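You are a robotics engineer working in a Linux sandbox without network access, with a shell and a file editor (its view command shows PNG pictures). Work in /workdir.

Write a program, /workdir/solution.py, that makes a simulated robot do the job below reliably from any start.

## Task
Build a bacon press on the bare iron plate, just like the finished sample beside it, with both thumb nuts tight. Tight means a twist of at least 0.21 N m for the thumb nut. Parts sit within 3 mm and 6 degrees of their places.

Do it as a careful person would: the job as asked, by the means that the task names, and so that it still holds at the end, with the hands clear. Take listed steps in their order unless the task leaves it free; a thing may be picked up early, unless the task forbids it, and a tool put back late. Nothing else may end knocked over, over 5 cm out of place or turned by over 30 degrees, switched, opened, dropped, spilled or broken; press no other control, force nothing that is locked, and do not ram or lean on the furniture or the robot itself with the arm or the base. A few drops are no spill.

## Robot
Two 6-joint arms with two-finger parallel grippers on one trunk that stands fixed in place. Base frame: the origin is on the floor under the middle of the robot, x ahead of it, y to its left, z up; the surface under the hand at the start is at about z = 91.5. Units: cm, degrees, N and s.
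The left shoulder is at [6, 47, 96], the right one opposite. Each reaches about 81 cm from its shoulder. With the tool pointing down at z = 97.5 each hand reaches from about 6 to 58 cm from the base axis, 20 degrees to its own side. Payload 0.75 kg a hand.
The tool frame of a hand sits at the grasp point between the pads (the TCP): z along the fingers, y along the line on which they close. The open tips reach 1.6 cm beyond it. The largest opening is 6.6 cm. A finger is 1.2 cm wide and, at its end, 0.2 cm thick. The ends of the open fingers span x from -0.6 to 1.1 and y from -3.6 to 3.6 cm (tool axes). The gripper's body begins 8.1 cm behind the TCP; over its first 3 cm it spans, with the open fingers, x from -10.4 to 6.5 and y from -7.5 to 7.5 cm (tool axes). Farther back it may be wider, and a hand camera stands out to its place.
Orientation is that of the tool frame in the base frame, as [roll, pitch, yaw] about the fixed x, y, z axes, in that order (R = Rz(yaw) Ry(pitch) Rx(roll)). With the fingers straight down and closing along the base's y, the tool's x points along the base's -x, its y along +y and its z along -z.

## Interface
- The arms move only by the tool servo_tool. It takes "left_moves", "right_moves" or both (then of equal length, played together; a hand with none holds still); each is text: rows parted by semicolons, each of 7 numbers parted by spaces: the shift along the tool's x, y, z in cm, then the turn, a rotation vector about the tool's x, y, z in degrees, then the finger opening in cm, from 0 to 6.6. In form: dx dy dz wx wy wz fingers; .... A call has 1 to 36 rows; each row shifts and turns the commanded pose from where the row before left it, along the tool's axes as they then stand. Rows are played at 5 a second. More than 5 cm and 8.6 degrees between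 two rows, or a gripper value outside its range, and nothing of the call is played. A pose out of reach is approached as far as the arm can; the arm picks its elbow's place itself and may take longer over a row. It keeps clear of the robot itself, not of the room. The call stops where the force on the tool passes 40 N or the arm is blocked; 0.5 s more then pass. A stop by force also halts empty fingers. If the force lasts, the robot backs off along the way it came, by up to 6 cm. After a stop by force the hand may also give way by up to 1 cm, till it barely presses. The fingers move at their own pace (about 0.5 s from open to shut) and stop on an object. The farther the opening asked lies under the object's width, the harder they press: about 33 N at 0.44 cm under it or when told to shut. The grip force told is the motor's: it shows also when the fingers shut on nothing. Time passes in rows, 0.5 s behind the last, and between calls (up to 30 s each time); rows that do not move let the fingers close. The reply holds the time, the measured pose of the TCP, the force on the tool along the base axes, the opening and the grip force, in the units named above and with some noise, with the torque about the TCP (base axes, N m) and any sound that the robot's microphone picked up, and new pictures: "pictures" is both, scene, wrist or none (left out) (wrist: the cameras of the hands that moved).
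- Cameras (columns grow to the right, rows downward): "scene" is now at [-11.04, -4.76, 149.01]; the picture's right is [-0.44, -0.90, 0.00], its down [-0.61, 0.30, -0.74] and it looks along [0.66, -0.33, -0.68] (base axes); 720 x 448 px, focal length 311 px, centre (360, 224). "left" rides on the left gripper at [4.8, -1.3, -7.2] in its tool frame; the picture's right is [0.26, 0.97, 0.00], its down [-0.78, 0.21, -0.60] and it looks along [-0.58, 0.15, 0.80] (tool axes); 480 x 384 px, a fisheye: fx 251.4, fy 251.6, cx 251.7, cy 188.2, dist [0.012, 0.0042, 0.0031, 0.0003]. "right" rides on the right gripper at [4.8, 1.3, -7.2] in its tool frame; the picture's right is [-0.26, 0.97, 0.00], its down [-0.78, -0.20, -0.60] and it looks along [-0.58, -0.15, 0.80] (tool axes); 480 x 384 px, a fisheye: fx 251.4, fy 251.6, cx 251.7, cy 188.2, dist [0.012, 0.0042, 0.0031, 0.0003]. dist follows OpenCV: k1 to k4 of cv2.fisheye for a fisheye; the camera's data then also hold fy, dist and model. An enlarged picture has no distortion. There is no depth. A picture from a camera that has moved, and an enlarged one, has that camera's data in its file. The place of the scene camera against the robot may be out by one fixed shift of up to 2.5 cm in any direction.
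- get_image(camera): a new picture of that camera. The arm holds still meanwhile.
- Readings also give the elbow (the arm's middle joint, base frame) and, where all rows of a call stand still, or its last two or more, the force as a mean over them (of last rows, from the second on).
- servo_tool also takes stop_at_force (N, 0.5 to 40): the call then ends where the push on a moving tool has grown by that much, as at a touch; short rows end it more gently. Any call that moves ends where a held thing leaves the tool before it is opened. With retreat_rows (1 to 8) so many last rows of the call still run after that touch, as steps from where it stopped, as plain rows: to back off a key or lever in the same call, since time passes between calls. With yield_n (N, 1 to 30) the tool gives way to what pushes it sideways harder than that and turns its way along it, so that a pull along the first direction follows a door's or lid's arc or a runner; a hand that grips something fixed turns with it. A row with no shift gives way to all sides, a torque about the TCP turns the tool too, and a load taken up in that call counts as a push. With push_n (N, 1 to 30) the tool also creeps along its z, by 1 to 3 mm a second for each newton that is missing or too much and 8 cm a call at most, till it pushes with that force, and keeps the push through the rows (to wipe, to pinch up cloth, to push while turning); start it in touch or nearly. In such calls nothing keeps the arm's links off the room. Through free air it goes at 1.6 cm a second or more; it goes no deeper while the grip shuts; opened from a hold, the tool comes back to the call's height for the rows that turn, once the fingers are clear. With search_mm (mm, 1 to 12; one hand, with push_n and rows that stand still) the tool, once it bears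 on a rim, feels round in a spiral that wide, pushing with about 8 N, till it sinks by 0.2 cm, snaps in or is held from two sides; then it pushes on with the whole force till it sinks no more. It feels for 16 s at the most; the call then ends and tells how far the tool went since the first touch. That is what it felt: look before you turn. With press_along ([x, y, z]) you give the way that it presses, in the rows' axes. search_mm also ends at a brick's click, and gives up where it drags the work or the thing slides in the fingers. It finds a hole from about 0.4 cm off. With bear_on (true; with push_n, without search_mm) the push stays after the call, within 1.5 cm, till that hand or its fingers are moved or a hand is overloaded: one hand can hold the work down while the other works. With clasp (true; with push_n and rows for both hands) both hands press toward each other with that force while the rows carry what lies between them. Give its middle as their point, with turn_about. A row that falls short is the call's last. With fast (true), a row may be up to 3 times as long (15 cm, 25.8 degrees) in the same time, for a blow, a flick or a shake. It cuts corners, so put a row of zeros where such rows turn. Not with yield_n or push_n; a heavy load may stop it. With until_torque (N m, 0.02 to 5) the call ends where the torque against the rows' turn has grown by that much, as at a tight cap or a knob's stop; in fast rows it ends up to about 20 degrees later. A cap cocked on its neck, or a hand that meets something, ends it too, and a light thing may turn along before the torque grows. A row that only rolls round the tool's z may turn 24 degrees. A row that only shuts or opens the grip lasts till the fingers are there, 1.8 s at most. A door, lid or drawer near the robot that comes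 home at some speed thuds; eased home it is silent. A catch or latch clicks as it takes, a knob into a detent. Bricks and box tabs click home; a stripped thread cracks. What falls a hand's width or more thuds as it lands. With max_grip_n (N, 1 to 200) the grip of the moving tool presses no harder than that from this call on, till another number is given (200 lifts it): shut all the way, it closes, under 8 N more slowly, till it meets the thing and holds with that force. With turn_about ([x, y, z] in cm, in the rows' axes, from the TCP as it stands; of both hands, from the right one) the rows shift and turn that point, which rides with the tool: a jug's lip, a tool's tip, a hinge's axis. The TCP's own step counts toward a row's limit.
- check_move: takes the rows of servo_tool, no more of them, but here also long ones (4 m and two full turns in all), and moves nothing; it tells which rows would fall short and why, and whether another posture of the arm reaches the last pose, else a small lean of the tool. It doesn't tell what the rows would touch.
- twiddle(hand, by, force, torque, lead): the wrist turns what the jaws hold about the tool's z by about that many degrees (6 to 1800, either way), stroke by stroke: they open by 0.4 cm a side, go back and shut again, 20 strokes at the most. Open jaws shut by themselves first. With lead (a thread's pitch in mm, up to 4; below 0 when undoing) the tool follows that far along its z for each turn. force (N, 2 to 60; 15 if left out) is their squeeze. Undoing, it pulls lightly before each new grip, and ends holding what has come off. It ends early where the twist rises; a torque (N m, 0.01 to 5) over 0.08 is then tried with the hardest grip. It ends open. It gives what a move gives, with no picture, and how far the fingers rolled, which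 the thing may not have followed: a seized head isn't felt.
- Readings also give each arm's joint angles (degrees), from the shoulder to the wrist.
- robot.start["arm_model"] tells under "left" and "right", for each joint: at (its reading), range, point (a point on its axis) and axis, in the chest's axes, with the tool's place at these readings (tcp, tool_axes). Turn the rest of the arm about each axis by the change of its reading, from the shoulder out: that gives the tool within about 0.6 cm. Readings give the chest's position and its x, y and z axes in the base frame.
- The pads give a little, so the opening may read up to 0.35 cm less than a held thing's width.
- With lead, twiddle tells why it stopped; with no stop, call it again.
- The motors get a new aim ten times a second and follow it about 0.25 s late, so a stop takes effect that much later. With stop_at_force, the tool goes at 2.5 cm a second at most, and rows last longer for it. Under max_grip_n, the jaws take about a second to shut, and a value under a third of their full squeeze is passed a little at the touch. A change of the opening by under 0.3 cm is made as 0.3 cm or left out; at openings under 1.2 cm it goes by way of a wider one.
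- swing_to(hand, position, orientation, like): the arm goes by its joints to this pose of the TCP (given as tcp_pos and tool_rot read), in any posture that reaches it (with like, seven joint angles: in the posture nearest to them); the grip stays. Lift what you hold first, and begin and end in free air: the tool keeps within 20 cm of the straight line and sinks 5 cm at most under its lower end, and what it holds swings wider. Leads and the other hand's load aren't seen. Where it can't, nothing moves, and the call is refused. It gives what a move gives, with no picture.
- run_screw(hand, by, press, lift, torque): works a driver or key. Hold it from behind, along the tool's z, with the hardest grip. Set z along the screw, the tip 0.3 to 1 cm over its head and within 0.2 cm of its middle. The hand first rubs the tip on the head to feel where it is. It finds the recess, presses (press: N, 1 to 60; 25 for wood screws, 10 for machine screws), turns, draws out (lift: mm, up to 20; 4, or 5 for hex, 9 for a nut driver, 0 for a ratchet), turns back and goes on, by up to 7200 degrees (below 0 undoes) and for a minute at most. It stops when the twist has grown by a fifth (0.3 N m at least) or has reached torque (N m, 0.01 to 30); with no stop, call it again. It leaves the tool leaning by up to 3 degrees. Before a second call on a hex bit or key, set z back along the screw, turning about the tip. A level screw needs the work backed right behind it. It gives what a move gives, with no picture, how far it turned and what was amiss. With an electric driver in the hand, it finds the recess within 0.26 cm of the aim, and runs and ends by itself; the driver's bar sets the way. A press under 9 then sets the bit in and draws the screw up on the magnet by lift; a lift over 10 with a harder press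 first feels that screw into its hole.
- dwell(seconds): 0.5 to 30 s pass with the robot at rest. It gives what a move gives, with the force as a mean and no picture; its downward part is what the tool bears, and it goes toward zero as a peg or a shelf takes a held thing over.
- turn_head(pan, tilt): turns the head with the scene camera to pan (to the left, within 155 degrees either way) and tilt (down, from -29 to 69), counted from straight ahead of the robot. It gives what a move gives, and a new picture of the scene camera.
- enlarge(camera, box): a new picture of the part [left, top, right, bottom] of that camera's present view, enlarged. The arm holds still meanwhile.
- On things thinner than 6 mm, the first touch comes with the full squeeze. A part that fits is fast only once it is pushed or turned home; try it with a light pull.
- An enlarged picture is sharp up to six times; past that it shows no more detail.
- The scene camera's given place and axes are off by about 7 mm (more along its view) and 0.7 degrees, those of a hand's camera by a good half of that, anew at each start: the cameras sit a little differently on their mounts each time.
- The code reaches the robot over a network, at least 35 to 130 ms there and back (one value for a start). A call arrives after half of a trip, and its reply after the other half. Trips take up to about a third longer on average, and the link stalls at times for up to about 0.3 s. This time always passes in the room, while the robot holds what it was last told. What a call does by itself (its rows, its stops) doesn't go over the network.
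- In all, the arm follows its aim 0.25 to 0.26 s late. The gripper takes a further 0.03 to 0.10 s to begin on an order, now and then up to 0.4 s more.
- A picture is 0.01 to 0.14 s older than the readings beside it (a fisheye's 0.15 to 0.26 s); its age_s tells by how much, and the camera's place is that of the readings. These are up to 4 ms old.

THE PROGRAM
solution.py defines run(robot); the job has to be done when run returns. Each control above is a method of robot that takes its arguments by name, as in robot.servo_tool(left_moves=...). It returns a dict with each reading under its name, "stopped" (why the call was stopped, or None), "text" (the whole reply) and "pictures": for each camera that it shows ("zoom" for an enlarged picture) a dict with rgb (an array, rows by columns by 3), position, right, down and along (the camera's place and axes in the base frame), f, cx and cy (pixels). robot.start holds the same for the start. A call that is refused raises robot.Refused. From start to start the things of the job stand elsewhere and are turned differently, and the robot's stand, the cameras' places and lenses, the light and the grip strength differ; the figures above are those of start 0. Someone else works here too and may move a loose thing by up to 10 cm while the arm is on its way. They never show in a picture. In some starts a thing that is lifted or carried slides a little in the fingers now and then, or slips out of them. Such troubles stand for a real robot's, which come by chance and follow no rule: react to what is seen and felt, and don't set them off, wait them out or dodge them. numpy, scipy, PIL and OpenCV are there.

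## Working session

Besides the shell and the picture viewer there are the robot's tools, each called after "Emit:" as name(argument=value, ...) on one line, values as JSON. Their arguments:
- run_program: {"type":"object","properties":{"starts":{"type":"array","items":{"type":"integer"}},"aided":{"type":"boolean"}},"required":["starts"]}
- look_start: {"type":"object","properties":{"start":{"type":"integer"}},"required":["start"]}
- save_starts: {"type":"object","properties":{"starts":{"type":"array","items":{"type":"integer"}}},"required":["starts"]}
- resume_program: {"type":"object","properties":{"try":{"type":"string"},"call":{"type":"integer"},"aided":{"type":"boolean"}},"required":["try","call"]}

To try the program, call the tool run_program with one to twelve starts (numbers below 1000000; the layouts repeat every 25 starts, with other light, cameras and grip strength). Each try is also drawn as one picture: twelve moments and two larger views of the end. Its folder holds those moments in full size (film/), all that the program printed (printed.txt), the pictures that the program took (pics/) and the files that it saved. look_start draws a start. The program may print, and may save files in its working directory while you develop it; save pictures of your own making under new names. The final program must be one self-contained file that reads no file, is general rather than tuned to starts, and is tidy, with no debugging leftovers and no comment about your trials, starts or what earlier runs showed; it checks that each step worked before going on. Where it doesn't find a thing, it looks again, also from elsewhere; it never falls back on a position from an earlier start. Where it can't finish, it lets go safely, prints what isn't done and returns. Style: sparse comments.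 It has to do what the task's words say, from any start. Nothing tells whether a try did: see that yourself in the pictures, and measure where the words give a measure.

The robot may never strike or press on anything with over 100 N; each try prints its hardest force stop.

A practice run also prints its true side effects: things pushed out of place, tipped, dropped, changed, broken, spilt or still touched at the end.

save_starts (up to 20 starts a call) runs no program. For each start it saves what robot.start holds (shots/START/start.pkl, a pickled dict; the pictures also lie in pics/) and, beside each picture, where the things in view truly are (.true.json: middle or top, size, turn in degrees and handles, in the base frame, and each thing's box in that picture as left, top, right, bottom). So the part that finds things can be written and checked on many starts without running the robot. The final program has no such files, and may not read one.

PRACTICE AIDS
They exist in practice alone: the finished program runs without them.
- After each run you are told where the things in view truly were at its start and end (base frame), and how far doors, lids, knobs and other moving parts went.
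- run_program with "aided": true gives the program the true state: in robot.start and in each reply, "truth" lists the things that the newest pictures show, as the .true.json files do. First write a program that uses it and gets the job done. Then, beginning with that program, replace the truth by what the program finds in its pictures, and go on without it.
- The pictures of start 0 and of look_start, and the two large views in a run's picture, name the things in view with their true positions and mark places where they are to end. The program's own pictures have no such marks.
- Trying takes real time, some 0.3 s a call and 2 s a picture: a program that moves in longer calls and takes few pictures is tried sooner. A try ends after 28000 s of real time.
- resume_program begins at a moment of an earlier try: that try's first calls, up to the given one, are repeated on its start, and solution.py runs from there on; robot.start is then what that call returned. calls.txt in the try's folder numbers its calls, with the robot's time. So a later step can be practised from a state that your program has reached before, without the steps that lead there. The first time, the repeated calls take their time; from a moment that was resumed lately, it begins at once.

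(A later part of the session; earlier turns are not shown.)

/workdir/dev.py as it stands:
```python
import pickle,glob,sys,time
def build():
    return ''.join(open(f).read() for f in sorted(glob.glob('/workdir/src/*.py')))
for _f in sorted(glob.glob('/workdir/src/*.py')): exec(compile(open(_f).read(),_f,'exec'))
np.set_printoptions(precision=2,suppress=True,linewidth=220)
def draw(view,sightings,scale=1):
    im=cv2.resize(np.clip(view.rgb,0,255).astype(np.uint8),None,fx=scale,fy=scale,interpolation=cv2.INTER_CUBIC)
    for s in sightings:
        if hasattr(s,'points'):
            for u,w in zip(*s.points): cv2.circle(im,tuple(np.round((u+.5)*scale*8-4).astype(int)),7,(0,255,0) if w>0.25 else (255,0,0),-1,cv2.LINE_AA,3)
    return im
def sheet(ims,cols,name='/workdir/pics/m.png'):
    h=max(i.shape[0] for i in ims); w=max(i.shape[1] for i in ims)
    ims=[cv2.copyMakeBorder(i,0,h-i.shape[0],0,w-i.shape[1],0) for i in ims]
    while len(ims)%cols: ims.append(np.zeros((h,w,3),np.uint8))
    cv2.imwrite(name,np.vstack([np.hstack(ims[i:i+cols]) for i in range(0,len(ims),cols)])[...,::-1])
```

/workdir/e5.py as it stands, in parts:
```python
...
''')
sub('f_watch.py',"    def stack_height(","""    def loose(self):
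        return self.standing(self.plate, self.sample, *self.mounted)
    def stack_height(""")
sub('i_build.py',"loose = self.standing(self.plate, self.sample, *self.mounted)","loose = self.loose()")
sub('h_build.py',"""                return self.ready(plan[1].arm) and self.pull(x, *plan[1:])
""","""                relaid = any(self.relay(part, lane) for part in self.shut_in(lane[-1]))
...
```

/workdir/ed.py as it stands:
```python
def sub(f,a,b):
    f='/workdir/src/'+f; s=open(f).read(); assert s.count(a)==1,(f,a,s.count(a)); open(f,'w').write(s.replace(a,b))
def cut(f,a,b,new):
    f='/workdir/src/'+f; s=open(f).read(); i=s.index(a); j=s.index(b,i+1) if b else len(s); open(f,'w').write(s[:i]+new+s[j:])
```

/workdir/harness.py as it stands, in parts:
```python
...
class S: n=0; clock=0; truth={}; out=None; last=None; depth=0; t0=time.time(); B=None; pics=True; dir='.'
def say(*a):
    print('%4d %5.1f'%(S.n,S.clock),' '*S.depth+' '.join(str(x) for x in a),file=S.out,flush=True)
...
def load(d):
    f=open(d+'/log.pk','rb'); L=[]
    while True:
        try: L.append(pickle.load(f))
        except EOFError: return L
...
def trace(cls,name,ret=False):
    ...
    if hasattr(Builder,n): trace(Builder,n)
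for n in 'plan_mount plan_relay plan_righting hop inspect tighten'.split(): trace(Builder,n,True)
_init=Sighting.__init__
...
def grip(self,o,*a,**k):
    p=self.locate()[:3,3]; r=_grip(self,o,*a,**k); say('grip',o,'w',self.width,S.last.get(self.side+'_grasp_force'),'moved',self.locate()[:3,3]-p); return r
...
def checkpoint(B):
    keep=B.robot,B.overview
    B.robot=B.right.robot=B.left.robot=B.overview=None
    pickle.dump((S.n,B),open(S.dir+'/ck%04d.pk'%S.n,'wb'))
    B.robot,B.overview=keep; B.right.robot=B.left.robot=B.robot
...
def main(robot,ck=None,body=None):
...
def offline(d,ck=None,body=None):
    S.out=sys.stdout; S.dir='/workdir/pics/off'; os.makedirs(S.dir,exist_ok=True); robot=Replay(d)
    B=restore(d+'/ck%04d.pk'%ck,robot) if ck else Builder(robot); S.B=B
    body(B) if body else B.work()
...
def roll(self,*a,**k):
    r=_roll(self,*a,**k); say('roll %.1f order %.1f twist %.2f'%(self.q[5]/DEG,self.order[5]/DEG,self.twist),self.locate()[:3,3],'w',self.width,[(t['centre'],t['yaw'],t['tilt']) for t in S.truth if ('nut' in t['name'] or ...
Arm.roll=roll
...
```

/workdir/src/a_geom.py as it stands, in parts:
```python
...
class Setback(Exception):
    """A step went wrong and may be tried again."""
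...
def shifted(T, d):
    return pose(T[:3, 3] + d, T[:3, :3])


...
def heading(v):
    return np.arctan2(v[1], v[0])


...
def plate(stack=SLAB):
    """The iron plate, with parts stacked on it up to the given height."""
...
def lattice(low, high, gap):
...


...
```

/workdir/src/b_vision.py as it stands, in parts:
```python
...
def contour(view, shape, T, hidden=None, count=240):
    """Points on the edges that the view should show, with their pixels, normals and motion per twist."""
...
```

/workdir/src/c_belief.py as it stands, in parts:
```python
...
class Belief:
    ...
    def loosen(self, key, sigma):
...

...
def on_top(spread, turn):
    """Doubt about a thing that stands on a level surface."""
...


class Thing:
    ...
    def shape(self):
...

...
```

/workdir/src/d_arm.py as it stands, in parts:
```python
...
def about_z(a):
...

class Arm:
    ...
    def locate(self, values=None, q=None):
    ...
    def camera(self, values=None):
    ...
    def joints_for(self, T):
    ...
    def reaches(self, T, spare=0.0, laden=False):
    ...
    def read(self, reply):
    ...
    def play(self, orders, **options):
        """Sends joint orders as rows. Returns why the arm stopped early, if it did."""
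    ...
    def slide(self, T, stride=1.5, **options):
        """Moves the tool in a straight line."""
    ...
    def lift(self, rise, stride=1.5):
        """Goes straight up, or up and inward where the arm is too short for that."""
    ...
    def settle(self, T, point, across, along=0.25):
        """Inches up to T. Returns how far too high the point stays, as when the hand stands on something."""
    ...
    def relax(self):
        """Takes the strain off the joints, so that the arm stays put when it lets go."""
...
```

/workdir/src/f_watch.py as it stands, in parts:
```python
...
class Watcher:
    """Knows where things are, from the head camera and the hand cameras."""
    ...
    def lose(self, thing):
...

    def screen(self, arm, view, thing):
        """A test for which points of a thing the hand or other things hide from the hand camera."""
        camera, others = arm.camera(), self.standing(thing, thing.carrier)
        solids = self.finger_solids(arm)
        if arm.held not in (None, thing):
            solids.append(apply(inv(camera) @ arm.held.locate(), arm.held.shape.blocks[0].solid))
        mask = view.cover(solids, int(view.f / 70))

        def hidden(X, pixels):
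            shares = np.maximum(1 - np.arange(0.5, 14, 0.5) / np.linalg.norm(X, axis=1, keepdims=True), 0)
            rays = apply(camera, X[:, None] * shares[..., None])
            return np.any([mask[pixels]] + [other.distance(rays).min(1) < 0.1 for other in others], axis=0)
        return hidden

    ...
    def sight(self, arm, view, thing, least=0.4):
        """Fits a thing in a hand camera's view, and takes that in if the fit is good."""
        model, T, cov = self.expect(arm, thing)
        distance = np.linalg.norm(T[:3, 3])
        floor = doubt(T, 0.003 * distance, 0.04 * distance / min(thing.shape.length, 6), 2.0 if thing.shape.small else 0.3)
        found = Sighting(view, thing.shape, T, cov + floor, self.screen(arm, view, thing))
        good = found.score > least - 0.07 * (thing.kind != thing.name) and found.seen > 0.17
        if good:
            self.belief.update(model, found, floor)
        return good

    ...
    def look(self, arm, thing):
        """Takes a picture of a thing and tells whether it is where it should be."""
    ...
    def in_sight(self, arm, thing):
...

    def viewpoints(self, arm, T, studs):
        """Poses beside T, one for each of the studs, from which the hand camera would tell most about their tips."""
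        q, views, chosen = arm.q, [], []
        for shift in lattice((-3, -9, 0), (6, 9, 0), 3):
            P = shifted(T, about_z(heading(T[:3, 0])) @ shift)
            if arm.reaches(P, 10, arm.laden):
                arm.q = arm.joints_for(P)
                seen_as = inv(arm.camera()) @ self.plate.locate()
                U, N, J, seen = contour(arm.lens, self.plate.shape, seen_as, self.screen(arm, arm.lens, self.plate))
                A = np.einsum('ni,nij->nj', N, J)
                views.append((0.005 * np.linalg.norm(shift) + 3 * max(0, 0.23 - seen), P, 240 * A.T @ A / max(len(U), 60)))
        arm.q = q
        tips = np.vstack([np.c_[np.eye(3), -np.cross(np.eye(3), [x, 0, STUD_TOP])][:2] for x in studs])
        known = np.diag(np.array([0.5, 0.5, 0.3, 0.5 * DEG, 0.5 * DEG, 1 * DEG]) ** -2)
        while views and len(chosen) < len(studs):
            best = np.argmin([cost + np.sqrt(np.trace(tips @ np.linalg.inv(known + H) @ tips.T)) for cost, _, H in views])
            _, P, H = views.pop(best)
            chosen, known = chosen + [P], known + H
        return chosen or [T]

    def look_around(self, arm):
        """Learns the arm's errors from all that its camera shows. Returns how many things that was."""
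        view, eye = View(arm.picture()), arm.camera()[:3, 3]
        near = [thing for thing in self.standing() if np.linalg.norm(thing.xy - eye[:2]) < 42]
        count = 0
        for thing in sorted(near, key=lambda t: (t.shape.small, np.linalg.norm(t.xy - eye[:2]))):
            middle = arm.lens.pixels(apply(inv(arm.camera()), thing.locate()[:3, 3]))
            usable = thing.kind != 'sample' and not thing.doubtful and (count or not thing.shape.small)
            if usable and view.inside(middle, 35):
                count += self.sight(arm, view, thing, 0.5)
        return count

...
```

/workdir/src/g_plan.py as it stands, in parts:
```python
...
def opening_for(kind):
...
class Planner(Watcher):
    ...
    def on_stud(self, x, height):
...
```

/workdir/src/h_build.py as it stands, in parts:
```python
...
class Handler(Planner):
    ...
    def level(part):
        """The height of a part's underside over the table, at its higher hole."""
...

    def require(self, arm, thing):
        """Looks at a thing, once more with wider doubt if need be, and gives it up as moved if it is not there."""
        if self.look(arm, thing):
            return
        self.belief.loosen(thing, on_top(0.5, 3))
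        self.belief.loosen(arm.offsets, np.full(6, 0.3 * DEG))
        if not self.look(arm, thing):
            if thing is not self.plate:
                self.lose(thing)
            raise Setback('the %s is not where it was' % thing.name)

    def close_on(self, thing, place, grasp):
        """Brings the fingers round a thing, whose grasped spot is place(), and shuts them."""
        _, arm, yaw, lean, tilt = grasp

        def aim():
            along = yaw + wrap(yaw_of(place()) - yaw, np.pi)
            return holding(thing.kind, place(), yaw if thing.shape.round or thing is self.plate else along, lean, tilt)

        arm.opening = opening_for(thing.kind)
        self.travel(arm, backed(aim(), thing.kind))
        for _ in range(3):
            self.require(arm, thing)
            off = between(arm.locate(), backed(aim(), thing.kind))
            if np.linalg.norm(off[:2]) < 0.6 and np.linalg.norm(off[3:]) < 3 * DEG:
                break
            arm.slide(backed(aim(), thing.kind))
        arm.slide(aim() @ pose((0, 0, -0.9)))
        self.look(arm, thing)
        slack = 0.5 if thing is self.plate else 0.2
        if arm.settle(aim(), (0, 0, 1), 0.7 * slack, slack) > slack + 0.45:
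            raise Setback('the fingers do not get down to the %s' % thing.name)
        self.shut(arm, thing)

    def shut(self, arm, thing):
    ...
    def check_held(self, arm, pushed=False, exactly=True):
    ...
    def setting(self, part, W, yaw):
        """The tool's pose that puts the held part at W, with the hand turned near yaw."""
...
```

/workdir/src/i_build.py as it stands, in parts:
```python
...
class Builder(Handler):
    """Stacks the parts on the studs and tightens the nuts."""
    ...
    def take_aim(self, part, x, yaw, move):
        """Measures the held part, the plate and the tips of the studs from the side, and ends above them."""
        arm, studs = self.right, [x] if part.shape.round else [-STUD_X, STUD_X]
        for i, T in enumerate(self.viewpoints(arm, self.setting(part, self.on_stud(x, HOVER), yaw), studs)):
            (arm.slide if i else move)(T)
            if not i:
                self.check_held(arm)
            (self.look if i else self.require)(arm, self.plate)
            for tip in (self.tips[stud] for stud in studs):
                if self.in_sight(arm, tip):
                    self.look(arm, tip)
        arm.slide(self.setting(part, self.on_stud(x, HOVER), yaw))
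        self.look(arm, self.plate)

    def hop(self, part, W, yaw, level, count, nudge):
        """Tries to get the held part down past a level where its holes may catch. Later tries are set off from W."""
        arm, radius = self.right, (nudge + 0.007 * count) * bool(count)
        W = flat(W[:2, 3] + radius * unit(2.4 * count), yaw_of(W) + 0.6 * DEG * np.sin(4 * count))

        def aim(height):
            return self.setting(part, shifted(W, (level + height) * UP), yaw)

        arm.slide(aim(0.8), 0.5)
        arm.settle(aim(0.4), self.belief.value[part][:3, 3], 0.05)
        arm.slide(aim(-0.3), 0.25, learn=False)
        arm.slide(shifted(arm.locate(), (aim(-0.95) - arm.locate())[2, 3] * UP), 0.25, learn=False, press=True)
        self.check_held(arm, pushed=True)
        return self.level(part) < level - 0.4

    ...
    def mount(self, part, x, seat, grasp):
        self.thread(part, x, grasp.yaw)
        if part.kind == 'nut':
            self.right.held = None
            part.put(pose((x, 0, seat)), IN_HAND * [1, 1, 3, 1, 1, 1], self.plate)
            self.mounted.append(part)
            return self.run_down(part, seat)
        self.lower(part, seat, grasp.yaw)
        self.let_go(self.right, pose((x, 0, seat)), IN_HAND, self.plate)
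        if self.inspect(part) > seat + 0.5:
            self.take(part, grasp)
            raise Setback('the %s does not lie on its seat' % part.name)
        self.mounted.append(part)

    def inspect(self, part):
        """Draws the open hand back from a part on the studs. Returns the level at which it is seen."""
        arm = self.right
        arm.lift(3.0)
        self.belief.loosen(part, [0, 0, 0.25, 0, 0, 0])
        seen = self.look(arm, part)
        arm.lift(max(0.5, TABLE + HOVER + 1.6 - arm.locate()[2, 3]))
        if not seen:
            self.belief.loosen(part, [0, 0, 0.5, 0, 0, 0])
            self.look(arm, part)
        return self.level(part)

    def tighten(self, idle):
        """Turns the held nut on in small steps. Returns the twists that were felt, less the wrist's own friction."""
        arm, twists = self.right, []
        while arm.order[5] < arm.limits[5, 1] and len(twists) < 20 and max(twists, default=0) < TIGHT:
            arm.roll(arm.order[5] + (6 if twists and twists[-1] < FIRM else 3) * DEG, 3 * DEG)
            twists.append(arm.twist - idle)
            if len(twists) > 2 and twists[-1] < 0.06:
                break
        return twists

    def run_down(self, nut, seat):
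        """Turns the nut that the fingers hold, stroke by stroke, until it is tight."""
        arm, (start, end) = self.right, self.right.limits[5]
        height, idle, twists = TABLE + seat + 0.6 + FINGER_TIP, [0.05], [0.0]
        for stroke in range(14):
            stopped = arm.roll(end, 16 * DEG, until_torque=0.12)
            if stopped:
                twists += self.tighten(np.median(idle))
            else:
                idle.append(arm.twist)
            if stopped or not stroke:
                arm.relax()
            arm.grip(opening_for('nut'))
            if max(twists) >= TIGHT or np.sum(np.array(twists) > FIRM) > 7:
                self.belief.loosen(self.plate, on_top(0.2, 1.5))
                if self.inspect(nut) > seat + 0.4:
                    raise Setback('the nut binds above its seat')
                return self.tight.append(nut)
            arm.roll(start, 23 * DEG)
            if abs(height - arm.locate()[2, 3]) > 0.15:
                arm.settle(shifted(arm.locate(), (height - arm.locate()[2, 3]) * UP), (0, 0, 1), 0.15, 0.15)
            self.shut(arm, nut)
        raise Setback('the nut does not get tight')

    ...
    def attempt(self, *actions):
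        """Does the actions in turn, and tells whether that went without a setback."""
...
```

```bash
cd /workdir; python t22.py runs/020_start37 runs/021_start43 runs/021_start44 runs/021_start40 runs/021_start46 runs/021_start48 | cut -c1-700; sed -n 1078,1135p runs/021_start39/dev.txt | cut -c1-84 | grep -v " go r"
```

```text
== runs/020_start37
+0:0=-0.20 +1:1=0.23 +6:6=0.28 | +0:13=-0.24 +1:13=0.28 +6:15=0.35 +3:18=0.36
+0:0=-0.17 +1:1=0.24 +6:7=0.24 | +0:9=-0.22 +0:9=0.24 +6:9=0.27 +6:13=0.29 +6:15=0.19 +6:15=0.14(w2.54) +6:16=0.29(w2.5) +6:17=0.29(w2.46) +6:22=0.43(w2.46)
== runs/021_start43
+0:0=-0.19 +1:1=0.21 +6:6=0.24 +6:10=0.28 +6:15=0.32 | +0:22=-0.37 +0:22=0.18 +5:22=0.35 +3:22=0.44
+0:0=0.23 | +0:7=-0.22 +1:7=0.27 +6:12=0.33 +3:14=0.35 +3:16=0.36 +3:19=0.46
== runs/021_start44
+0:0=0.23 | +0:4=-0.22 +1:4=0.19 +6:7=0.33 +3:10=0.31 +3:12=0.36 +3:14=0.34 +3:16=0.40
+0:0=-0.15 +1:0=0.19 +6:5=0.24 +5:9=0.27 | +0:8=-0.19 +0:8=0.19 +6:8=0.14 +6:8=0.20(w2.52) +6:10=0.28(w2.46) +6:12=0.22(w2.43) +5:16=0.37(w2.43) +3:19=0.45(w2.43)
== runs/021_start40

== runs/021_start46

== runs/021_start48
+0:0=-0.17 +2:0=0.10 +5:2=0.20 +6:7=0.23 +6:11=0.28 +6:16=0.32 | +0:19=-0.30 +0:19=0.20 +5:20=0.36 +3:23=0.39 | | | |
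+0:0=-0.21 +1:1=0.25 +6:6=0.29 +6:10=0.34 | +0:16=-0.04(w2.52) +1:16=0.34(w2.48) +3:17=0.10(w2.44) +6:19=0.42(w2.42)
 870 1162.1   roll -170.7 order -170.0 twist -0.02 [ 44.61 -21.15 103.64] w 4.44 [([
 872 1164.8   grip 0.0 w 2.67 27.2 moved [-0.04  0.07 -0.02]
 873 1165.8   STOPPED stopped in row 3 (right hand): the torque grew by the amount a
 873 1165.8   roll -164.2 order -164.2 twist -0.31 [ 44.79 -21.05 103.48] w 2.23 [([
 874 1166.6    roll -163.8 order -161.2 twist 0.14 [ 44.8  -21.02 103.49] w 2.08 [([
 875 1168.4    roll -157.2 order -155.2 twist -0.02 [ 44.91 -21.12 103.48] w 1.88 [(
 876 1169.6    roll -151.3 order -149.2 twist -0.08 [ 45.02 -21.23 103.47] w 1.69 [(
 876 1169.6   tighten 0.03 -> (0.11,-0.05,-0.11) 0.0s
 878 1171.7   grip 4.4 w 4.37 0.1 moved [-0.03 -0.04  0.03]
 879 1172.5   roll -171.2 order -170.0 twist -0.00 [ 44.86 -21.2  103.53] w 4.37 [([
 880 1174.0   grip 0.0 w 0.0 21.7 moved [-0.   0.3  0.3]
 880 1174.0 PRINT Setback: the fingers missed the nut.
 880 1174.0 recover
 881 1175.1  grip 1.6 w 1.6 0.0 moved [ 0.02 -0.09  0.01]
 887 1183.7 survey 0.4s real 2443 plate[ 43.8 -26.3] sample[58.7 12.8]
 887 1183.7   offsets [ 0.5   0.49 -0.47 -1.18 -3.65  1.5 ] [ 0.4   0.19 -1.14  0.13
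 889 1188.6 see nut OK 0.59 1.00 sd [0.36 0.42 0.67] d [0.02 0.36 0.09] [0.6 0.  0.5
 891 1190.4 see nut OK 0.64 1.00 sd [0.09 0.13 0.27] d [-0.01 -0.04 -0.05] [-0. -0. 
 894 1194.2 grip 0.0 w 2.71 27.1 moved [ 0.03 -0.07  0.  ]
 894 1194.2 run_down nut[ 43.4 -21.6] 9.70
 895 1195.1  STOPPED stopped in row 2 (right hand): the torque grew by the amount as
 895 1195.1  roll 0.6 order 0.6 twist -0.16 [ 43.43 -21.59 103.42] w 2.76 [([42.1, -
 896 1196.0   roll 1.0 order 3.6 twist 0.31 [ 43.45 -21.57 103.42] w 2.73 [([42.1, -
 897 1196.8   roll 4.4 order 6.6 twist 0.33 [ 43.45 -21.57 103.42] w 2.75 [([42.1, -
 898 1197.6   roll 7.2 order 9.6 twist 0.30 [ 43.45 -21.58 103.41] w 2.75 [([42.1, -
 899 1198.6   roll 13.6 order 15.6 twist 0.23 [ 43.45 -21.59 103.42] w 2.75 [([42.1,
 900 1199.8   roll 20.2 order 21.6 twist 0.10 [ 43.45 -21.6  103.42] w 2.7 [([42.1, 
 900 1199.8  tighten 0.05 -> (0.26,0.28,0.25,0.18,0.05) 0.0s
 902 1201.9  grip 4.4 w 4.39 0.2 moved [-0.    0.02  0.03]
 903 1204.3  roll -170.3 order -170.0 twist 0.01 [ 43.5  -21.37 103.48] w 4.39 [([42
 904 1205.3  grip 0.0 w 2.75 27.1 moved [ 0.07 -0.11 -0.01]
 905 1206.3  STOPPED stopped in row 2 (right hand): the torque grew by the amount as
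 905 1206.3  roll -167.1 order -167.1 twist -0.30 [ 43.62 -21.51 103.49] w 2.68 [([4
 906 1207.1   roll -166.6 order -164.1 twist 0.19 [ 43.62 -21.5  103.49] w 2.68 [([4
 907 1208.3   roll -160.6 order -158.1 twist 0.26 [ 43.58 -21.51 103.49] w 2.67 [([4
 908 1209.5   roll -154.9 order -152.1 twist 0.38 [ 43.59 -21.52 103.49] w 2.68 [([4
 909 1210.5   roll -151.8 order -149.1 twist 0.33 [ 43.64 -21.53 103.48] w 2.68 [([4
 910 1211.3   roll -149.0 order -146.1 twist 0.37 [ 43.66 -21.54 103.49] w 2.7 [([42
 911 1212.1   roll -145.5 order -143.1 twist 0.11 [ 43.69 -21.59 103.49] w 2.68 [([4
 911 1212.1  tighten 0.05 -> (0.14,0.21,0.33,0.28,0.32,0.06) 0.0s
 913 1213.9  grip 4.4 w 4.37 0.0 moved [-0.13  0.14  0.02]
 914 1214.9  roll -170.9 order -170.0 twist 0.00 [ 43.62 -21.39 103.52] w 4.37 [([42
 915 1215.9  grip 0.0 w 2.68 27.1 moved [ 0.01 -0.01  0.  ]
 916 1217.0  STOPPED stopped in row 3 (right hand): the torque grew by the amount as
 916 1217.0  roll -160.9 order -160.9 twist -0.21 [ 43.81 -21.33 103.59] w 1.83 [([4
 917 1217.8   roll -160.5 order -157.9 twist 0.36 [ 43.8  -21.32 103.59] w 1.83 [([4
 918 1218.7   roll -156.4 order -154.9 twist -0.12 [ 43.88 -21.46 103.61] w 1.65 [([
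 919 1219.9   roll -150.4 order -148.9 twist 0.03 [ 43.97 -21.61 103.6 ] w 1.4 [([41
 919 1219.9  tighten 0.05 -> (0.31,-0.17,-0.02) 0.0s
 921 1221.9  grip 4.4 w 4.37 0.1 moved [-0.03  0.05  0.  ]
 922 1222.8  roll -170.7 order -170.0 twist 0.01 [ 43.98 -21.57 103.6 ] w 4.37 [([41
```

```bash
cd /workdir; ls runs/021_start39/ck* | tail -4; grep -n "thread nut\|take nut" runs/021_start39/dev.txt | cut -c1-100; sed -n 783,800p runs/021_start44/dev.txt | cut -c1-200
```

```text
runs/021_start39/ck0622.pk
runs/021_start39/ck0730.pk
runs/021_start39/ck0796.pk
runs/021_start39/ck0883.pk
931: 734 915.2 take nut[37.8 -6.2] (0.00,right,0.91,0.00,0.00)
943: 744 929.0  thread nut[37.7 -6.4] -4.75 0.40
1003: 800 1036.4 take nut[ 34.6 -15.3] (0.08,right,1.10,0.00,-0.00)
1015: 810 1050.0  thread nut[ 34.8 -15.3] 4.75 0.59
 634 824.9   go r 3 [ 47.62 -33.88 102.3 ] miss [ 0.12  0.12 -0.02] [ 0.1 -0.   0.1  0.  -0.5  0.4] F [1. 2. 6.] w 4.41
 635 824.9   see grip OK 0.58 0.82 sd [0.08 0.06 0.12] d [ 0.06  0.02 -0.1 ] [ 0.4 -0.4 -0.2] true [ 46.5 -34.3 100.1] err [ 0.89 -0.    0.2 ] yaw -0.3 tilt 0/1.7
 636 826.7   go r 3 [ 47.54 -34.   101.28] miss [ 0.07 -0.   -0.07] [ 0.   0.1 -0.  -0.1 -0.1  0.2] F [3. 2. 5.] w 4.41
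 637 827.7   grip 0.0 w 2.7 24.9 moved [ 0.01 -0.03 -0.08]
 638 829.2   go r 3 [ 47.54 -34.08 103.81] miss [-0.02 -0.05 -0.4 ] [-0.1  0.3  0.3  0.1 -0.1 -0.2] F [ 0. -0. -8.] w 2.7
 639 829.2   see grip OK 0.80 0.63 sd [0.15 0.15 0.34] d [-0.11  0.07 -0.13] [1.5 0.7 0.6] true [ 46.4 -34.3 102.7] err [ 0.97 -0.05  0.07] yaw 0.2 tilt 1/2.2
 639 829.2 PRINT Setback: the grip does not lie on its seat.
 639 829.2 recover
 640 830.8  go r 2 [ 47.51 -34.14 106.82] miss [-0.04 -0.18  0.12] [-0.2 -0.1 -0.  -0.1  0.2 -0. ] F [-16.  -4.  -9.] w 2.7
 641 834.7 go r 15 [ 29.98 -47.51 118.62] miss [-0.   -0.52 -0.37] [-1.6  0.3  0.5  0.4  0.1 -1.1] F [11.  2.  7.] w 2.7
 645 834.7 survey 0.4s real 1710 plate[ 47.6 -34.3] sample[62.9 18.3] nut[41.5  5.7] nut[40.1 -1.7]
 645 834.7   offsets [-0.74  0.23 -0.25  2.13 -2.17  0.38] [ 0.09  0.06 -0.54  1.56  0.29 -6.46] scene [0.65 2.58 0.87] plate true [ 46.4 -34.3  96.9] err [1.21 0.01 0.05] yaw 0.0 tilt 0/0.0
 645 834.7 put_down T[ 42.  -56.   91.5] (0.43,right,1.18,0.00,-0.00)
 646 840.9  go r 18 [ 42.51 -55.3   96.41] miss [ 0.34  0.31 -0.09] [ 0.1  0.4 -0.3  1.  -0.2 -0.1] F [ 1. -0.  5.] w 2.7
 647 840.9  see grip OK 0.81 0.66 sd [0.09 0.09 0.31] d [ 0.01 -0.01 -0.02] [-0.6 -0.5  0.1] true [ 41.4 -55.5  95.2] err [ 0.97 -0.02  0.18] yaw 0.5 tilt 2/1.7
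 648 842.7  go r 3 [ 42.42 -55.38  93.95] miss [ 0.24  0.23 -0.11] [-0.1  0.4 -0.3  1.  -0.1 -0.4] F [2. 0. 5.] w 2.7
 649 844.2  go r 3 [ 42.47 -55.34  93.65] miss [0.29 0.27 0.25] [ 0.4  0.1 -0.6  0.2  0.3  0.1] F [ 2. -2. 15.] w 2.7
 649 844.2  let_go right T[ 42.  -56.   91.5] [0.4  0.4  0.   0.   0.   0.05]
```

```bash
cd /workdir; sed -n 762,783p runs/021_start44/dev.txt | cut -c1-200
```

```text
 620 809.7    FELT grip 8.86 seen 8.94
 620 809.7   hop grip[ 47.6 -34.1] -> False 0.3s
 621 811.3    go r 2 [ 47.45 -34.22 102.82] miss [-0.07  0.03 -0.23] [ 0.   0.1  0.3  0.1 -0.1 -0.5] F [-11.  -4.  -8.] w 2.7
 622 812.4    go r 1 [ 47.52 -34.23 102.71] miss [-0.    0.02  0.06] [ 0.  -0.  -0.1 -0.   0.1  0.4] F [ 4. -0.  6.] w 2.7
 623 814.0    go r 4 [ 47.55 -34.2  101.72] miss [ 0.04  0.05 -0.23] [-0.   0.2  0.2  0.2 -0.3  0.2] F [4. 1. 6.] w 2.7
 624 815.2    go r 2 [ 47.56 -34.18 101.25] miss [ 0.    0.02 -0.04] [-0.  -0.   0.2  0.2 -0.2 -0.1] F [ 1. -0.  6.] w 2.7
 625 815.2    see grip OK 0.81 0.52 sd [0.09 0.09 0.17] d [0.   0.01 0.01] [ 0.6 -0.   0. ] true [ 46.4 -34.3 100.3] err [1.09 0.08 0.14] yaw -0.5 tilt 1/0.6
 625 815.2    FELT grip 7.90 seen 7.97
 625 815.2   hop grip[ 47.5 -34.2] -> True 0.2s
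 626 816.7   go r 1 [ 47.59 -34.06 101.03] miss [-0.01 -0.07  0.23] [ 0.  -0.4  0.1 -0.3 -0.2  0.1] F [-10.  -8.   2.] w 2.7
 627 816.7   see grip OK 0.80 0.51 sd [0.09 0.09 0.17] d [0.   0.01 0.  ] [ 0.2 -0.3  0. ] true [ 46.5 -34.2 100.1] err [1.04 0.06 0.1 ] yaw -0.5 tilt 1/0.7
 627 816.7   FELT grip 7.68 seen 7.71
 627 816.7  let_go right T[0.  0.  7.7] [0.08 0.08 0.1  0.02 0.02 0.02] plate[ 47.4 -34.3]
 628 818.1   grip 4.4 w 4.41 0.0 moved [-0.14  0.37 -0.4 ]
 629 819.3   go r 2 [ 47.25 -33.51 103.91] miss [-0.24  0.04  0.26] [ 0.  -0.4  0.1  0.2  0.4  0.8] F [ 1.  0. -8.] w 4.41
 630 819.3   see grip OK 0.65 0.74 sd [0.22 0.21 0.47] d [-0.09  0.01  0.34] [ 1.5  2.3 -1. ] true [ 46.5 -34.3 100.1] err [0.96 0.01 0.42] yaw -0.0 tilt 0/2.7
 631 820.7   go r 1 [ 47.14 -33.5  105.36] miss [-0.12 -0.2   0.06] [-0.1 -0.3  0.3 -0.2  0.1  0.2] F [ 2.  1. -7.] w 4.41
 631 820.7  inspect grip[ 47.4 -34.3] -> 8.21 0.2s
 631 820.7  take grip[ 47.4 -34.3] (0.29,right,1.26,0.00,-0.00)
 632 823.1   go r 8 [ 47.29 -33.53 106.61] miss [-0.25  0.46  0.83] [ 0.7 -1.  -0.2 -0.1 -0.1  0.5] F [10.  3.  7.] w 4.41
 633 823.1   see grip OK 0.59 0.85 sd [0.1  0.08 0.14] d [ 0.15  0.02 -0.15] [-0.9 -0.6 -0. ] true [ 46.5 -34.3 100.1] err [ 0.9  -0.    0.27] yaw -0.1 tilt 0/1.9
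 634 824.9   go r 3 [ 47.62 -33.88 102.3 ] miss [ 0.12  0.12 -0.02] [ 0.1 -0.   0.1  0.  -0.5  0.4] F [1. 2. 6.] w 4.41
```

```bash
cd /workdir; grep -n "thread grip" runs/021_start45/dev.txt | head -3; awk '/thread grip/{c++} c==1' runs/021_start45/dev.txt | cut -c1-190 | head -10; grep -h -A6 "thread grip" runs/02[01]_start*/dev.txt | grep "see plate" | awk '{print $5,$6,$7}' | tr '\n' ';'
```

```text
606: 470 610.8  thread grip[ 53.7 -41.7] 0 1.38
641: 501 649.2  thread grip[ 41.9 -47.5] 0 1.38
677: 533 688.6  thread grip[ 42.  -47.7] 0 1.38
 470 610.8  thread grip[ 53.7 -41.7] 0 1.38
 471 616.1   go r 20 [ 36.6  -22.95 105.92] miss [-0.11  0.12  0.28] [ 0.6 -0.4 -0.1 -0.6 -0.1  0.6] F [9. 7. 2.] w 2.68
 472 616.1   see grip OK 0.80 0.48 sd [0.1  0.09 0.31] d [-0.05  0.02  0.08] [ 0.2  0.6 -0. ] true [ 36.6 -23.1 104.8] err [-0.03 -0.05  0.27] yaw 0.0 tilt 1/0.9
 473 616.1   see plate FAIL 0.91 0.15 sd [0.32 0.4  0.15] d [0. 0. 0.] [0. 0. 0.] true [ 39.4 -23.8  96.9] err [ 0.2  -0.15  0.05] yaw 0.0 tilt 0/0.0
 474 616.1   see plate FAIL 0.91 0.15 sd [0.91 0.94 0.44] d [0. 0. 0.] [0. 0. 0.] true [ 39.4 -23.8  96.9] err [ 0.2  -0.15  0.05] yaw 0.0 tilt 0/0.0
 474 616.1 PRINT Setback: the plate is not where it was.
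 474 616.1 recover
 475 621.0 go r 16 [ 30.03 -47.57 118.81] miss [ 0.03 -0.57 -0.19] [-1.8  0.   0.4  0.5 -0.2 -0.8] F [8. 1. 4.] w 2.68
 479 621.0 survey 0.4s real 1121 plate[ 39.6 -23.9] sample[57.1  7.5] nut[37.8 -5.2] nut[ 54.  -34.2]
 479 621.0   offsets [ 0.02  0.11 -0.73 -0.07  0.89 -0.48] [ 1.19  0.28 -0.66 -2.16  2.53  1.25] scene [ 0.34  2.67 -0.53] plate true [ 39.4 -23.8  96.9] err [ 0.2  -0.15  0.05] yaw 0.0 tilt
OK 0.84 0.37;OK 0.85 0.23;OK 0.89 0.20;OK 0.80 0.26;OK 0.84 0.22;OK 0.83 0.30;OK 0.88 0.34;OK 0.83 0.27;OK 0.88 0.35;OK 0.83 0.30;OK 0.84 0.22;OK 0.90 0.32;OK 0.84 0.23;OK 0.89 0.35;OK 0.90 0.29;FAIL 0.91 0.15;FAIL 0.91 0.15;FAIL 0.92 0.11;FAIL 0.92 0.11;FAIL 0.92 0.11;FAIL 0.91 0.11;FAIL 0.92 0.11;FAIL 0.92 0.11;OK 0.87 0.33;OK 0.86 0.25;
```

```bash
cd /workdir; ls runs/021_start45/ck* | sed -n 8,14p; cat > t23.py <<'E'
from harness import *
import harness
class Stop(Exception): pass
def vp(self,arm,T,studs):
    q=arm.q
    for z in (0,3):
      for x in (-6,-3,0,3,6):
        row=[]
        for y in (-12,-9,-6,-3,0,3,6,9,12):
            P=shifted(T,about_z(heading(T[:3,0]))@[x,y,z]); arm.q=arm.joints_for(P)
            s=contour(arm.lens,self.plate.shape,inv(arm.camera())@self.plate.locate(),self.screen(arm,arm.lens,self.plate))[3]
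            row.append('%.2f%s'%(s,' ' if arm.reaches(P,10) else '*'))
        print(z,x,*row)
    arm.q=q
    print([ (about_z(heading(T[:3,0])).T@(P-T)[:3,3]).round(1) for P in old(self,arm,T,studs)], arm.joints_for(T)/DEG)
    raise Stop
old=Watcher.viewpoints; Watcher.viewpoints=vp
harness.say=lambda *a:None
def body(B):
    try: B.attempt(B.go_home,B.survey,B.advance)
    except Stop: pass
offline('runs/021_start45',int(sys.argv[1]),body)
E
sed -n 585,606p runs/021_start45/dev.txt | grep survey | cut -c1-60
```

```text
runs/021_start45/ck0130.pk
runs/021_start45/ck0142.pk
runs/021_start45/ck0242.pk
runs/021_start45/ck0282.pk
runs/021_start45/ck0322.pk
runs/021_start45/ck0364.pk
runs/021_start45/ck0398.pk
 459 596.2 survey 0.5s real 1076 plate[ 39.6 -23.9] sample[5
```

```bash
cd /workdir; ls runs/021_start45/ck04*; python t23.py 455 2>&1 | tail -14
```

```text
runs/021_start45/ck0432.pk
runs/021_start45/ck0455.pk
runs/021_start45/ck0475.pk
runs/021_start45/ck0487.pk
0 -6 0.18  0.13  0.11  0.25  0.13  0.21  0.33  0.26* 0.22*
0 -3 0.06  0.08  0.04  0.25  0.11  0.10  0.20  0.15* 0.11*
0 0 0.19  0.16  0.12  0.28  0.11  0.11  0.20  0.12  0.10*
0 3 0.20  0.17  0.13  0.25  0.10  0.15  0.27  0.19  0.15 
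0 6 0.17  0.12  0.15  0.16  0.12  0.17  0.29  0.26  0.26 
3 -6 0.23  0.13  0.23  0.11  0.14  0.23  0.35* 0.33* 0.25*
3 -3 0.15  0.12  0.23  0.13  0.13  0.15  0.28  0.28* 0.16*
3 0 0.17  0.13  0.23  0.13  0.13  0.13  0.25  0.24* 0.11*
3 3 0.18  0.15  0.20  0.13  0.12  0.17  0.30  0.30  0.19*
3 6 0.20  0.15  0.20  0.09  0.14  0.23  0.37  0.38  0.31 
[array([ 0., -3.,  0.]), array([ 3., -3.,  0.])] [ 35.44   9.68  78.98  -0.38  90.56 -43.28]
```

```bash
cd /workdir; cat > e7.py <<'E'
from ed import *
sub('f_watch.py','def screen(self, arm, view, thing):','def screen(self, arm, view, thing, margin=0.0143):')
sub('f_watch.py','int(view.f / 70)','int(view.f * margin)')
sub('f_watch.py',"""        good = found.score > least - 0.07 * (thing.kind != thing.name) and found.seen > 0.17
""","""        good = found.score > (least - 0.07 * (thing.kind != thing.name) if found.seen > 0.17 else 0.8)
""")
cut('f_watch.py','    def viewpoints(','    def look_around(','''    def viewpoints(self, arm, T, studs):
        """Poses beside T from which the hand camera would tell most about the tips of the studs, the best first."""
        q, views = arm.q, []
        for shift in lattice((-3, -9, 0), (6, 9, 0), 3):
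            P = shifted(T, about_z(heading(T[:3, 0])) @ shift)
            if arm.reaches(P, 10, arm.laden) or not shift.any():
                arm.q = arm.joints_for(P)
                hidden = self.screen(arm, arm.lens, self.plate, 0.03)
                U, N, J, seen = contour(arm.lens, self.plate.shape, inv(arm.camera()) @ self.plate.locate(), hidden)
                A = np.einsum('ni,nij->nj', N, J)
                views.append((0.005 * np.linalg.norm(shift) + 3 * max(0, 0.21 - seen), P, 240 * A.T @ A / max(len(U), 60)))
        arm.q = q
        tips = np.vstack([np.c_[np.eye(3), -np.cross(np.eye(3), [x, 0, STUD_TOP])][:2] for x in studs])
        known = np.diag(np.array([0.5, 0.5, 0.3, 0.5 * DEG, 0.5 * DEG, 1 * DEG]) ** -2)
        while views:
            best = np.argmin([cost + np.sqrt(np.trace(tips @ np.linalg.inv(known + H) @ tips.T)) for cost, _, H in views])
            _, P, H = views.pop(best)
            known = known + H
            yield P

''')
cut('h_build.py','    def require(','    def close_on(','''    def look_twice(self, arm, thing):
        """Looks at a thing, once more with wider doubt if need be."""
        if self.look(arm, thing):
            return True
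        self.belief.loosen(thing, on_top(0.5, 3))
        self.belief.loosen(arm.offsets, np.full(6, 0.3 * DEG))
        return self.look(arm, thing)

    def require(self, arm, thing):
        """Gives a thing up as moved if it is not seen where it was."""
        if not self.look_twice(arm, thing):
            if thing is not self.plate:
                self.lose(thing)
            raise Setback('the %s is not where it was' % thing.name)

''')
cut('i_build.py','        arm, studs = self.right, [x] if','    def hop(','''        arm, studs, views = self.right, [x] if part.shape.round else [-STUD_X, STUD_X], 0
        for i, T in enumerate(islice(self.viewpoints(arm, self.setting(part, self.on_stud(x, HOVER), yaw), studs), 4)):
            (arm.slide if i else move)(T)
            if not i:
                self.check_held(arm)
            if (self.look if views else self.look_twice)(arm, self.plate):
                views += 1
                for tip in (self.tips[stud] for stud in studs):
                    if self.in_sight(arm, tip):
                        self.look(arm, tip)
            if views == len(studs):
                break
        if not views:
            raise Setback('the plate is not where it was')
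        arm.slide(self.setting(part, self.on_stud(x, HOVER), yaw))
        self.look(arm, self.plate)

''')
cut('i_build.py','    def inspect(','    def tighten(','''    def seated(self, part, level):
        """Draws the open hand back from a part on the studs, and sees that the part is no higher than the level."""
        arm, seen = self.right, False
        for rise in (3.0, max(1.0, TABLE + HOVER - 1.4 - arm.locate()[2, 3])):
            arm.lift(rise)
            if not seen or self.level(part) > level - 0.2:
                self.belief.loosen(part, [0, 0, 0.25, 0, 0, 0])
                self.look(arm, self.plate)
                seen = self.look(arm, part)
        return self.level(part) < level

''')
sub('i_build.py',"if self.inspect(part) > seat + 0.5:","if not self.seated(part, seat + 0.7):")
sub('i_build.py',"if self.inspect(nut) > seat + 0.4:","if not self.seated(nut, seat + 0.4):")
E
python e7.py; sed -i "s/hop inspect tighten/hop seated tighten/" harness.py
sed -i 's/for P in old(self,arm,T,studs)/for P in islice(old(self,arm,T,studs),4)/; s/self.screen(arm,arm.lens,self.plate)/self.screen(arm,arm.lens,self.plate,0.03)/' t23.py; python t23.py 455 2>&1 | tail -11
```

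```text
0 -6 0.17  0.13  0.10  0.15  0.12  0.21  0.24  0.26* 0.22*
0 -3 0.05  0.08  0.04  0.15  0.10  0.10  0.09  0.14* 0.10*
0 0 0.18  0.15  0.11  0.16  0.10  0.10  0.09  0.12  0.09*
0 3 0.20  0.17  0.12  0.16  0.10  0.15  0.16  0.18  0.14 
0 6 0.13  0.10  0.11  0.09  0.12  0.16  0.21  0.24  0.24 
3 -6 0.23  0.12  0.22  0.10  0.14  0.22  0.25* 0.33* 0.25*
3 -3 0.12  0.10  0.20  0.12  0.12  0.13  0.15  0.27* 0.14*
3 0 0.16  0.13  0.21  0.12  0.13  0.12  0.12  0.23* 0.11*
3 3 0.18  0.14  0.18  0.12  0.12  0.16  0.17  0.29  0.18*
3 6 0.16  0.12  0.15  0.07  0.13  0.21  0.27  0.36  0.31 
[array([6., 6., 0.]), array([6., 9., 0.]), array([3., 9., 0.]), array([ 0., -3.,  0.])] [ 35.44   9.68  78.98  -0.38  90.56 -43.28]
```

```bash
cd /workdir; cat > e7.py <<'E'
from ed import *
cut('i_build.py','        arm, seen = self.right, False\n        for rise','    def tighten(','''        arm = self.right
        arm.lift(3.0)
        self.belief.loosen(part, [0, 0, 0.25, 0, 0, 0])
        seen = self.look(arm, part)
        arm.lift(max(0.5, TABLE + HOVER + 1.6 - arm.locate()[2, 3]))
        if not seen or self.level(part) > level - 0.2:
            self.belief.loosen(part, [0, 0, 0.5, 0, 0, 0])
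            self.look(arm, self.plate)
            self.look(arm, part)
        return self.level(part) < level

''')
E
python e7.py; cat > solution.py <<'E'
import sys; sys.path.insert(0,'/workdir')
from harness import *
def run_down(self,nut,seat):
    arm,(start,end)=self.right,self.right.limits[5]
    height=TABLE+seat+0.6+FINGER_TIP
    for stroke in range(14):
        stopped=arm.roll(end,16*DEG,until_torque=0.05 if stroke>4 else 0.12)
        if stopped or not stroke: arm.relax()
        arm.grip(opening_for('nut'))
        if stopped:
            arm.roll(-40*DEG,23*DEG)
            checkpoint(self); print('ck',S.n); return
        arm.roll(start,23*DEG)
        if abs(height-arm.locate()[2,3])>0.15:
            arm.settle(shifted(arm.locate(),(height-arm.locate()[2,3])*UP),(0,0,1),0.15,0.15)
        self.shut(arm,nut)
Builder.run_down=run_down
def body(B): B.attempt(B.go_home,B.survey,B.advance)
def run(robot): main(robot,ck='/workdir/runs/021_start39/ck0730.pk',body=body)
E
```

```text
(no output)
```

Emit:
resume_program(try="021_start39", call=730, aided=true)

```text
start 39: the program ran to its end; ended at 1036 s after 61 calls; force stops 12, the hardest at 40 N; side effects: none; picture: runs/025_start39/film.png
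truly, at the start (base frame, cm): bacon press plate middle [45.1, -6.9, 96.9], turned -90.0 degrees; press weight middle [42.6, 12.9, 92.1], turned -84.0 degrees; copper heat shield middle [33.5, 16.0, 92.0], turned -86.0 degrees; walnut grip middle [49.3, -24.4, 92.5], turned -74.0 degrees; steel spacer middle [38.9, -18.9, 93.2], turned -168.0 degrees; brass ferrule middle [33.7, -27.8, 92.3], turned 61.0 degrees; steel spacer middle [32.7, 4.5, 93.2], turned -82.0 degrees; brass ferrule middle [59.9, -19.0, 92.3], turned -173.0 degrees; thumb nut middle [36.5, -6.4, 92.2], turned -102.0 degrees; thumb nut middle [33.5, -15.4, 92.2], turned -95.0 degrees
truly, at the end (base frame, cm): bacon press plate middle [42.9, -25.9, 96.9], turned -91.0 degrees; press weight middle [43.0, -25.9, 93.3], turned -91.0 degrees; copper heat shield middle [43.0, -25.9, 97.0], turned -91.0 degrees; walnut grip middle [43.0, -25.8, 100.1], turned -92.0 degrees; steel spacer middle [42.8, -30.6, 95.6], turned -113.0 degrees; brass ferrule middle [42.8, -30.6, 98.3], turned -54.0 degrees; steel spacer middle [43.0, -21.2, 95.6], turned -111.0 degrees; brass ferrule middle [43.0, -21.3, 98.3], turned -168.0 degrees; thumb nut middle [42.8, -30.6, 101.8], turned -119.0 degrees; thumb nut middle [33.5, -15.4, 92.2], turned -95.0 degrees
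ck 791
```

```bash
cd /workdir; tail -8 runs/025_start39/dev.txt | cut -c1-230; python - <<'E'
from harness import *
L=load('runs/025_start39')
for n,name,k,r in L[-6:]:
    if r.get('stopped'): print(n,r['text'][:900])
print([t for t in L[-1][3]['truth'] if 'nut' in t['name']][0])
E
```

```text
 785 1019.2  grip 4.4 w 4.39 0.0 moved [ 0.   -0.    0.01]
 786 1022.9  roll -170.0 order -170.0 twist -0.01 [ 44.28 -30.64 103.41] w 4.39 [([42.9, -25.9, 96.9], -91.0, 0), ([43.0, -25.9, 100.1], -92.0, 0), ([42.8, -30.6, 101.9], 164.0, 0)]
 787 1023.9  grip 0.0 w 2.75 27.2 moved [ 0.03 -0.09  0.  ]
 788 1031.9  STOPPED stopped in row 20 (right hand): the torque grew by the amount asked; the commanded pose is now the measured one
 788 1031.9  roll 113.9 order 113.9 twist -0.10 [ 44.27 -30.69 103.36] w 2.75 [([42.9, -25.9, 96.9], -91.0, 0), ([43.0, -25.8, 100.1], -92.0, 0), ([42.8, -30.6, 101.8], -119.0, 0)]
 790 1033.9  grip 4.4 w 4.46 0.1 moved [ 0.01  0.06 -0.04]
 791 1036.0  roll -39.8 order -40.0 twist -0.02 [ 44.17 -30.59 103.32] w 4.46 [([42.9, -25.9, 96.9], -91.0, 0), ([43.0, -25.8, 100.1], -92.0, 0), ([42.8, -30.6, 101.8], -119.0, 0)]
 791 1036.0 end real 2680
788 clock: 1031.9
left_tcp_pos: [29.07, 46.84, 119.05]
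left_tool_rot: [-179.6, -1.7, -179.2]
left_force: [-0.3, -0.2, -0.1]
left_ft_torque: [0.01, -0.04, 0.01]
left_gripper_width: 5.16
left_grasp_force: 0.0
left_joint angles: [0.0, -17.9, 0.0, 83.0, 0.5, 116.6, 1.0]
left_elbow: [2.5, 47.02, 126.4]
right_tcp_pos: [42.82, -31.05, 103.26]
right_tool_rot: [-176.0, 0.1, 88.8]
right_force: [2.4, 0.2, 2.1]
right_ft_torque: [0.11, 0.04, -0.11]
right_gripper_width: 2.75
right_grasp_force: 27.4
right_joint angles: [22.7, 10.7, 0.0, 81.5, 1.6, 91.4, 113.8]
right_elbow: [16.59, -42.57, 124.4]
right joints allow a turn about the tool's z of: [60.0, -280.0]
chest position: [0.01, 0.0, 96.0]
chest axes: [[1.0, 0.0, 0.0], [0.0, 1.0, 0.0], [0.0, 0.0, 1.0]]
head pan, tilt: [-9.9, 45.1]
stops so far: 12, the hardest at 40 N
stopped in row 20 (right hand): the torque grew by the amount asked; the commanded pose
{'name': 'walnut grip', 'centre': [43.0, -25.8, 100.1], 'size': [13.5, 2.8, 2.0], 'yaw': -92.0, 'tilt': 0, 'foot_top_z': [99.1, 101.1]}
```

```bash
cd /workdir; cat > solution.py <<'E'
import sys; sys.path.insert(0,'/workdir')
from harness import *
def ang():
    n=[t for t in S.truth if 'nut' in t['name'] and t['centre'][2]>101][0]; p=[t for t in S.truth if 'plate' in t['name']][0]
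    return (p['yaw']-n['yaw'])%360
def rec(tag,arm): say('REC',tag,'nut',ang(),'twist %.2f'%arm.twist,'q %.1f'%(arm.q[5]/DEG),'w',arm.width,arm.locate()[:3,3])
def run_down(self,nut,seat):
    arm,(start,end)=self.right,self.right.limits[5]
    height=TABLE+seat+0.6+FINGER_TIP
    for stroke in range(14):
        stopped=arm.roll(end,16*DEG,until_torque=0.05 if stroke>4 else 0.12)
        if stopped or not stroke: arm.relax()
        arm.grip(opening_for('nut'))
        if stopped: break
        arm.roll(start,23*DEG)
        if abs(height-arm.locate()[2,3])>0.15:
            arm.settle(shifted(arm.locate(),(height-arm.locate()[2,3])*UP),(0,0,1),0.15,0.15)
        self.shut(arm,nut)
    rec('first',arm)
    def regrip(pad=0.1,tip=0.6):
        arm.grip(4.4); arm.roll(-30*DEG,23*DEG)
        self.belief.loosen(self.plate,on_top(0.15,1)); self.look(arm,nut)
        T=arm.locate(); T[:3,3]=nut.locate()[:3,3]+UP*(tip+FINGER_TIP)-T[:3,:3]@[pad,0,0]
        arm.settle(T,(0,0,1),0.1,0.15); arm.grip(0.0); rec('gripped',arm)
    def undo():
        regrip(); arm.roll(arm.order[5]-60*DEG,6*DEG); rec('undone',arm); arm.relax()
    for T in (0.12,0.21,0.28):
        regrip(0.3); arm.roll(arm.order[5]+108*DEG,3*DEG if T==0.12 else 1.5*DEG,until_torque=T); rec('until %.2f'%T,arm)
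        arm.relax(); rec('relaxed',arm)
    undo()
    for T in (0.21,0.3):
        regrip(0.2); r=self.robot.twiddle(hand='right',by=150,force=15,torque=T,lead=1.0); arm.read(r); arm.order=arm.q; arm.opening=arm.width
        say('TW',r['text'][r['text'].index('head pan'):].replace('\n',' | ')); rec('twiddle %.2f'%T,arm)
    undo()
    for pad,tip,g in ((0.3,0.6,20),(0.3,0.25,20),(0.3,0.25,200)):
        arm.play([arm.order],max_grip_n=g)
        for again in range(2):
            regrip(pad,tip); say('GRIPFORCE',S.last['right_grasp_force'])
            p=arm.locate()[:3,3]
            for i in range(26):
                arm.roll(arm.order[5]+(10 if arm.twist<0.15 else 4)*DEG,4*DEG); rec('step %s %s %s'%(pad,tip,g),arm)
                if np.linalg.norm(arm.locate()[:3,3]-p)>0.35 or arm.width<2.45: break
            arm.relax()
        undo()
    arm.grip(4.4); arm.lift(3)
Builder.run_down=run_down
def body(B): B.attempt(B.go_home,B.survey,B.advance)
def run(robot): main(robot,ck='/workdir/runs/021_start39/ck0730.pk',body=body)
E
```

```text
(no output)
```

Emit:
resume_program(try="021_start39", call=730, aided=true)

```text
start 39: the program ran to its end; ended at 1280 s after 251 calls; force stops 0; side effects: none; picture: runs/026_start39/film.png
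truly, at the start (base frame, cm): bacon press plate middle [45.1, -6.9, 96.9], turned -90.0 degrees; press weight middle [42.6, 12.9, 92.1], turned -84.0 degrees; copper heat shield middle [33.5, 16.0, 92.0], turned -86.0 degrees; walnut grip middle [49.3, -24.4, 92.5], turned -74.0 degrees; steel spacer middle [38.9, -18.9, 93.2], turned -168.0 degrees; brass ferrule middle [33.7, -27.8, 92.3], turned 61.0 degrees; steel spacer middle [32.7, 4.5, 93.2], turned -82.0 degrees; brass ferrule middle [59.9, -19.0, 92.3], turned -173.0 degrees; thumb nut middle [36.5, -6.4, 92.2], turned -102.0 degrees; thumb nut middle [33.5, -15.4, 92.2], turned -95.0 degrees
truly, at the end (base frame, cm): bacon press plate middle [43.0, -26.1, 96.9], turned -91.0 degrees; press weight middle [43.1, -26.1, 93.3], turned -91.0 degrees; copper heat shield middle [43.1, -26.1, 97.0], turned -91.0 degrees; walnut grip middle [43.1, -26.0, 100.1], turned -91.0 degrees; steel spacer middle [43.0, -30.8, 95.6], turned -112.0 degrees; brass ferrule middle [43.0, -30.8, 98.3], turned -54.0 degrees; steel spacer middle [43.1, -21.4, 95.6], turned -110.0 degrees; brass ferrule middle [43.1, -21.5, 98.3], turned -168.0 degrees; thumb nut middle [42.9, -30.8, 101.8], turned 148.0 degrees; thumb nut middle [33.5, -15.4, 92.2], turned -95.0 degrees
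```

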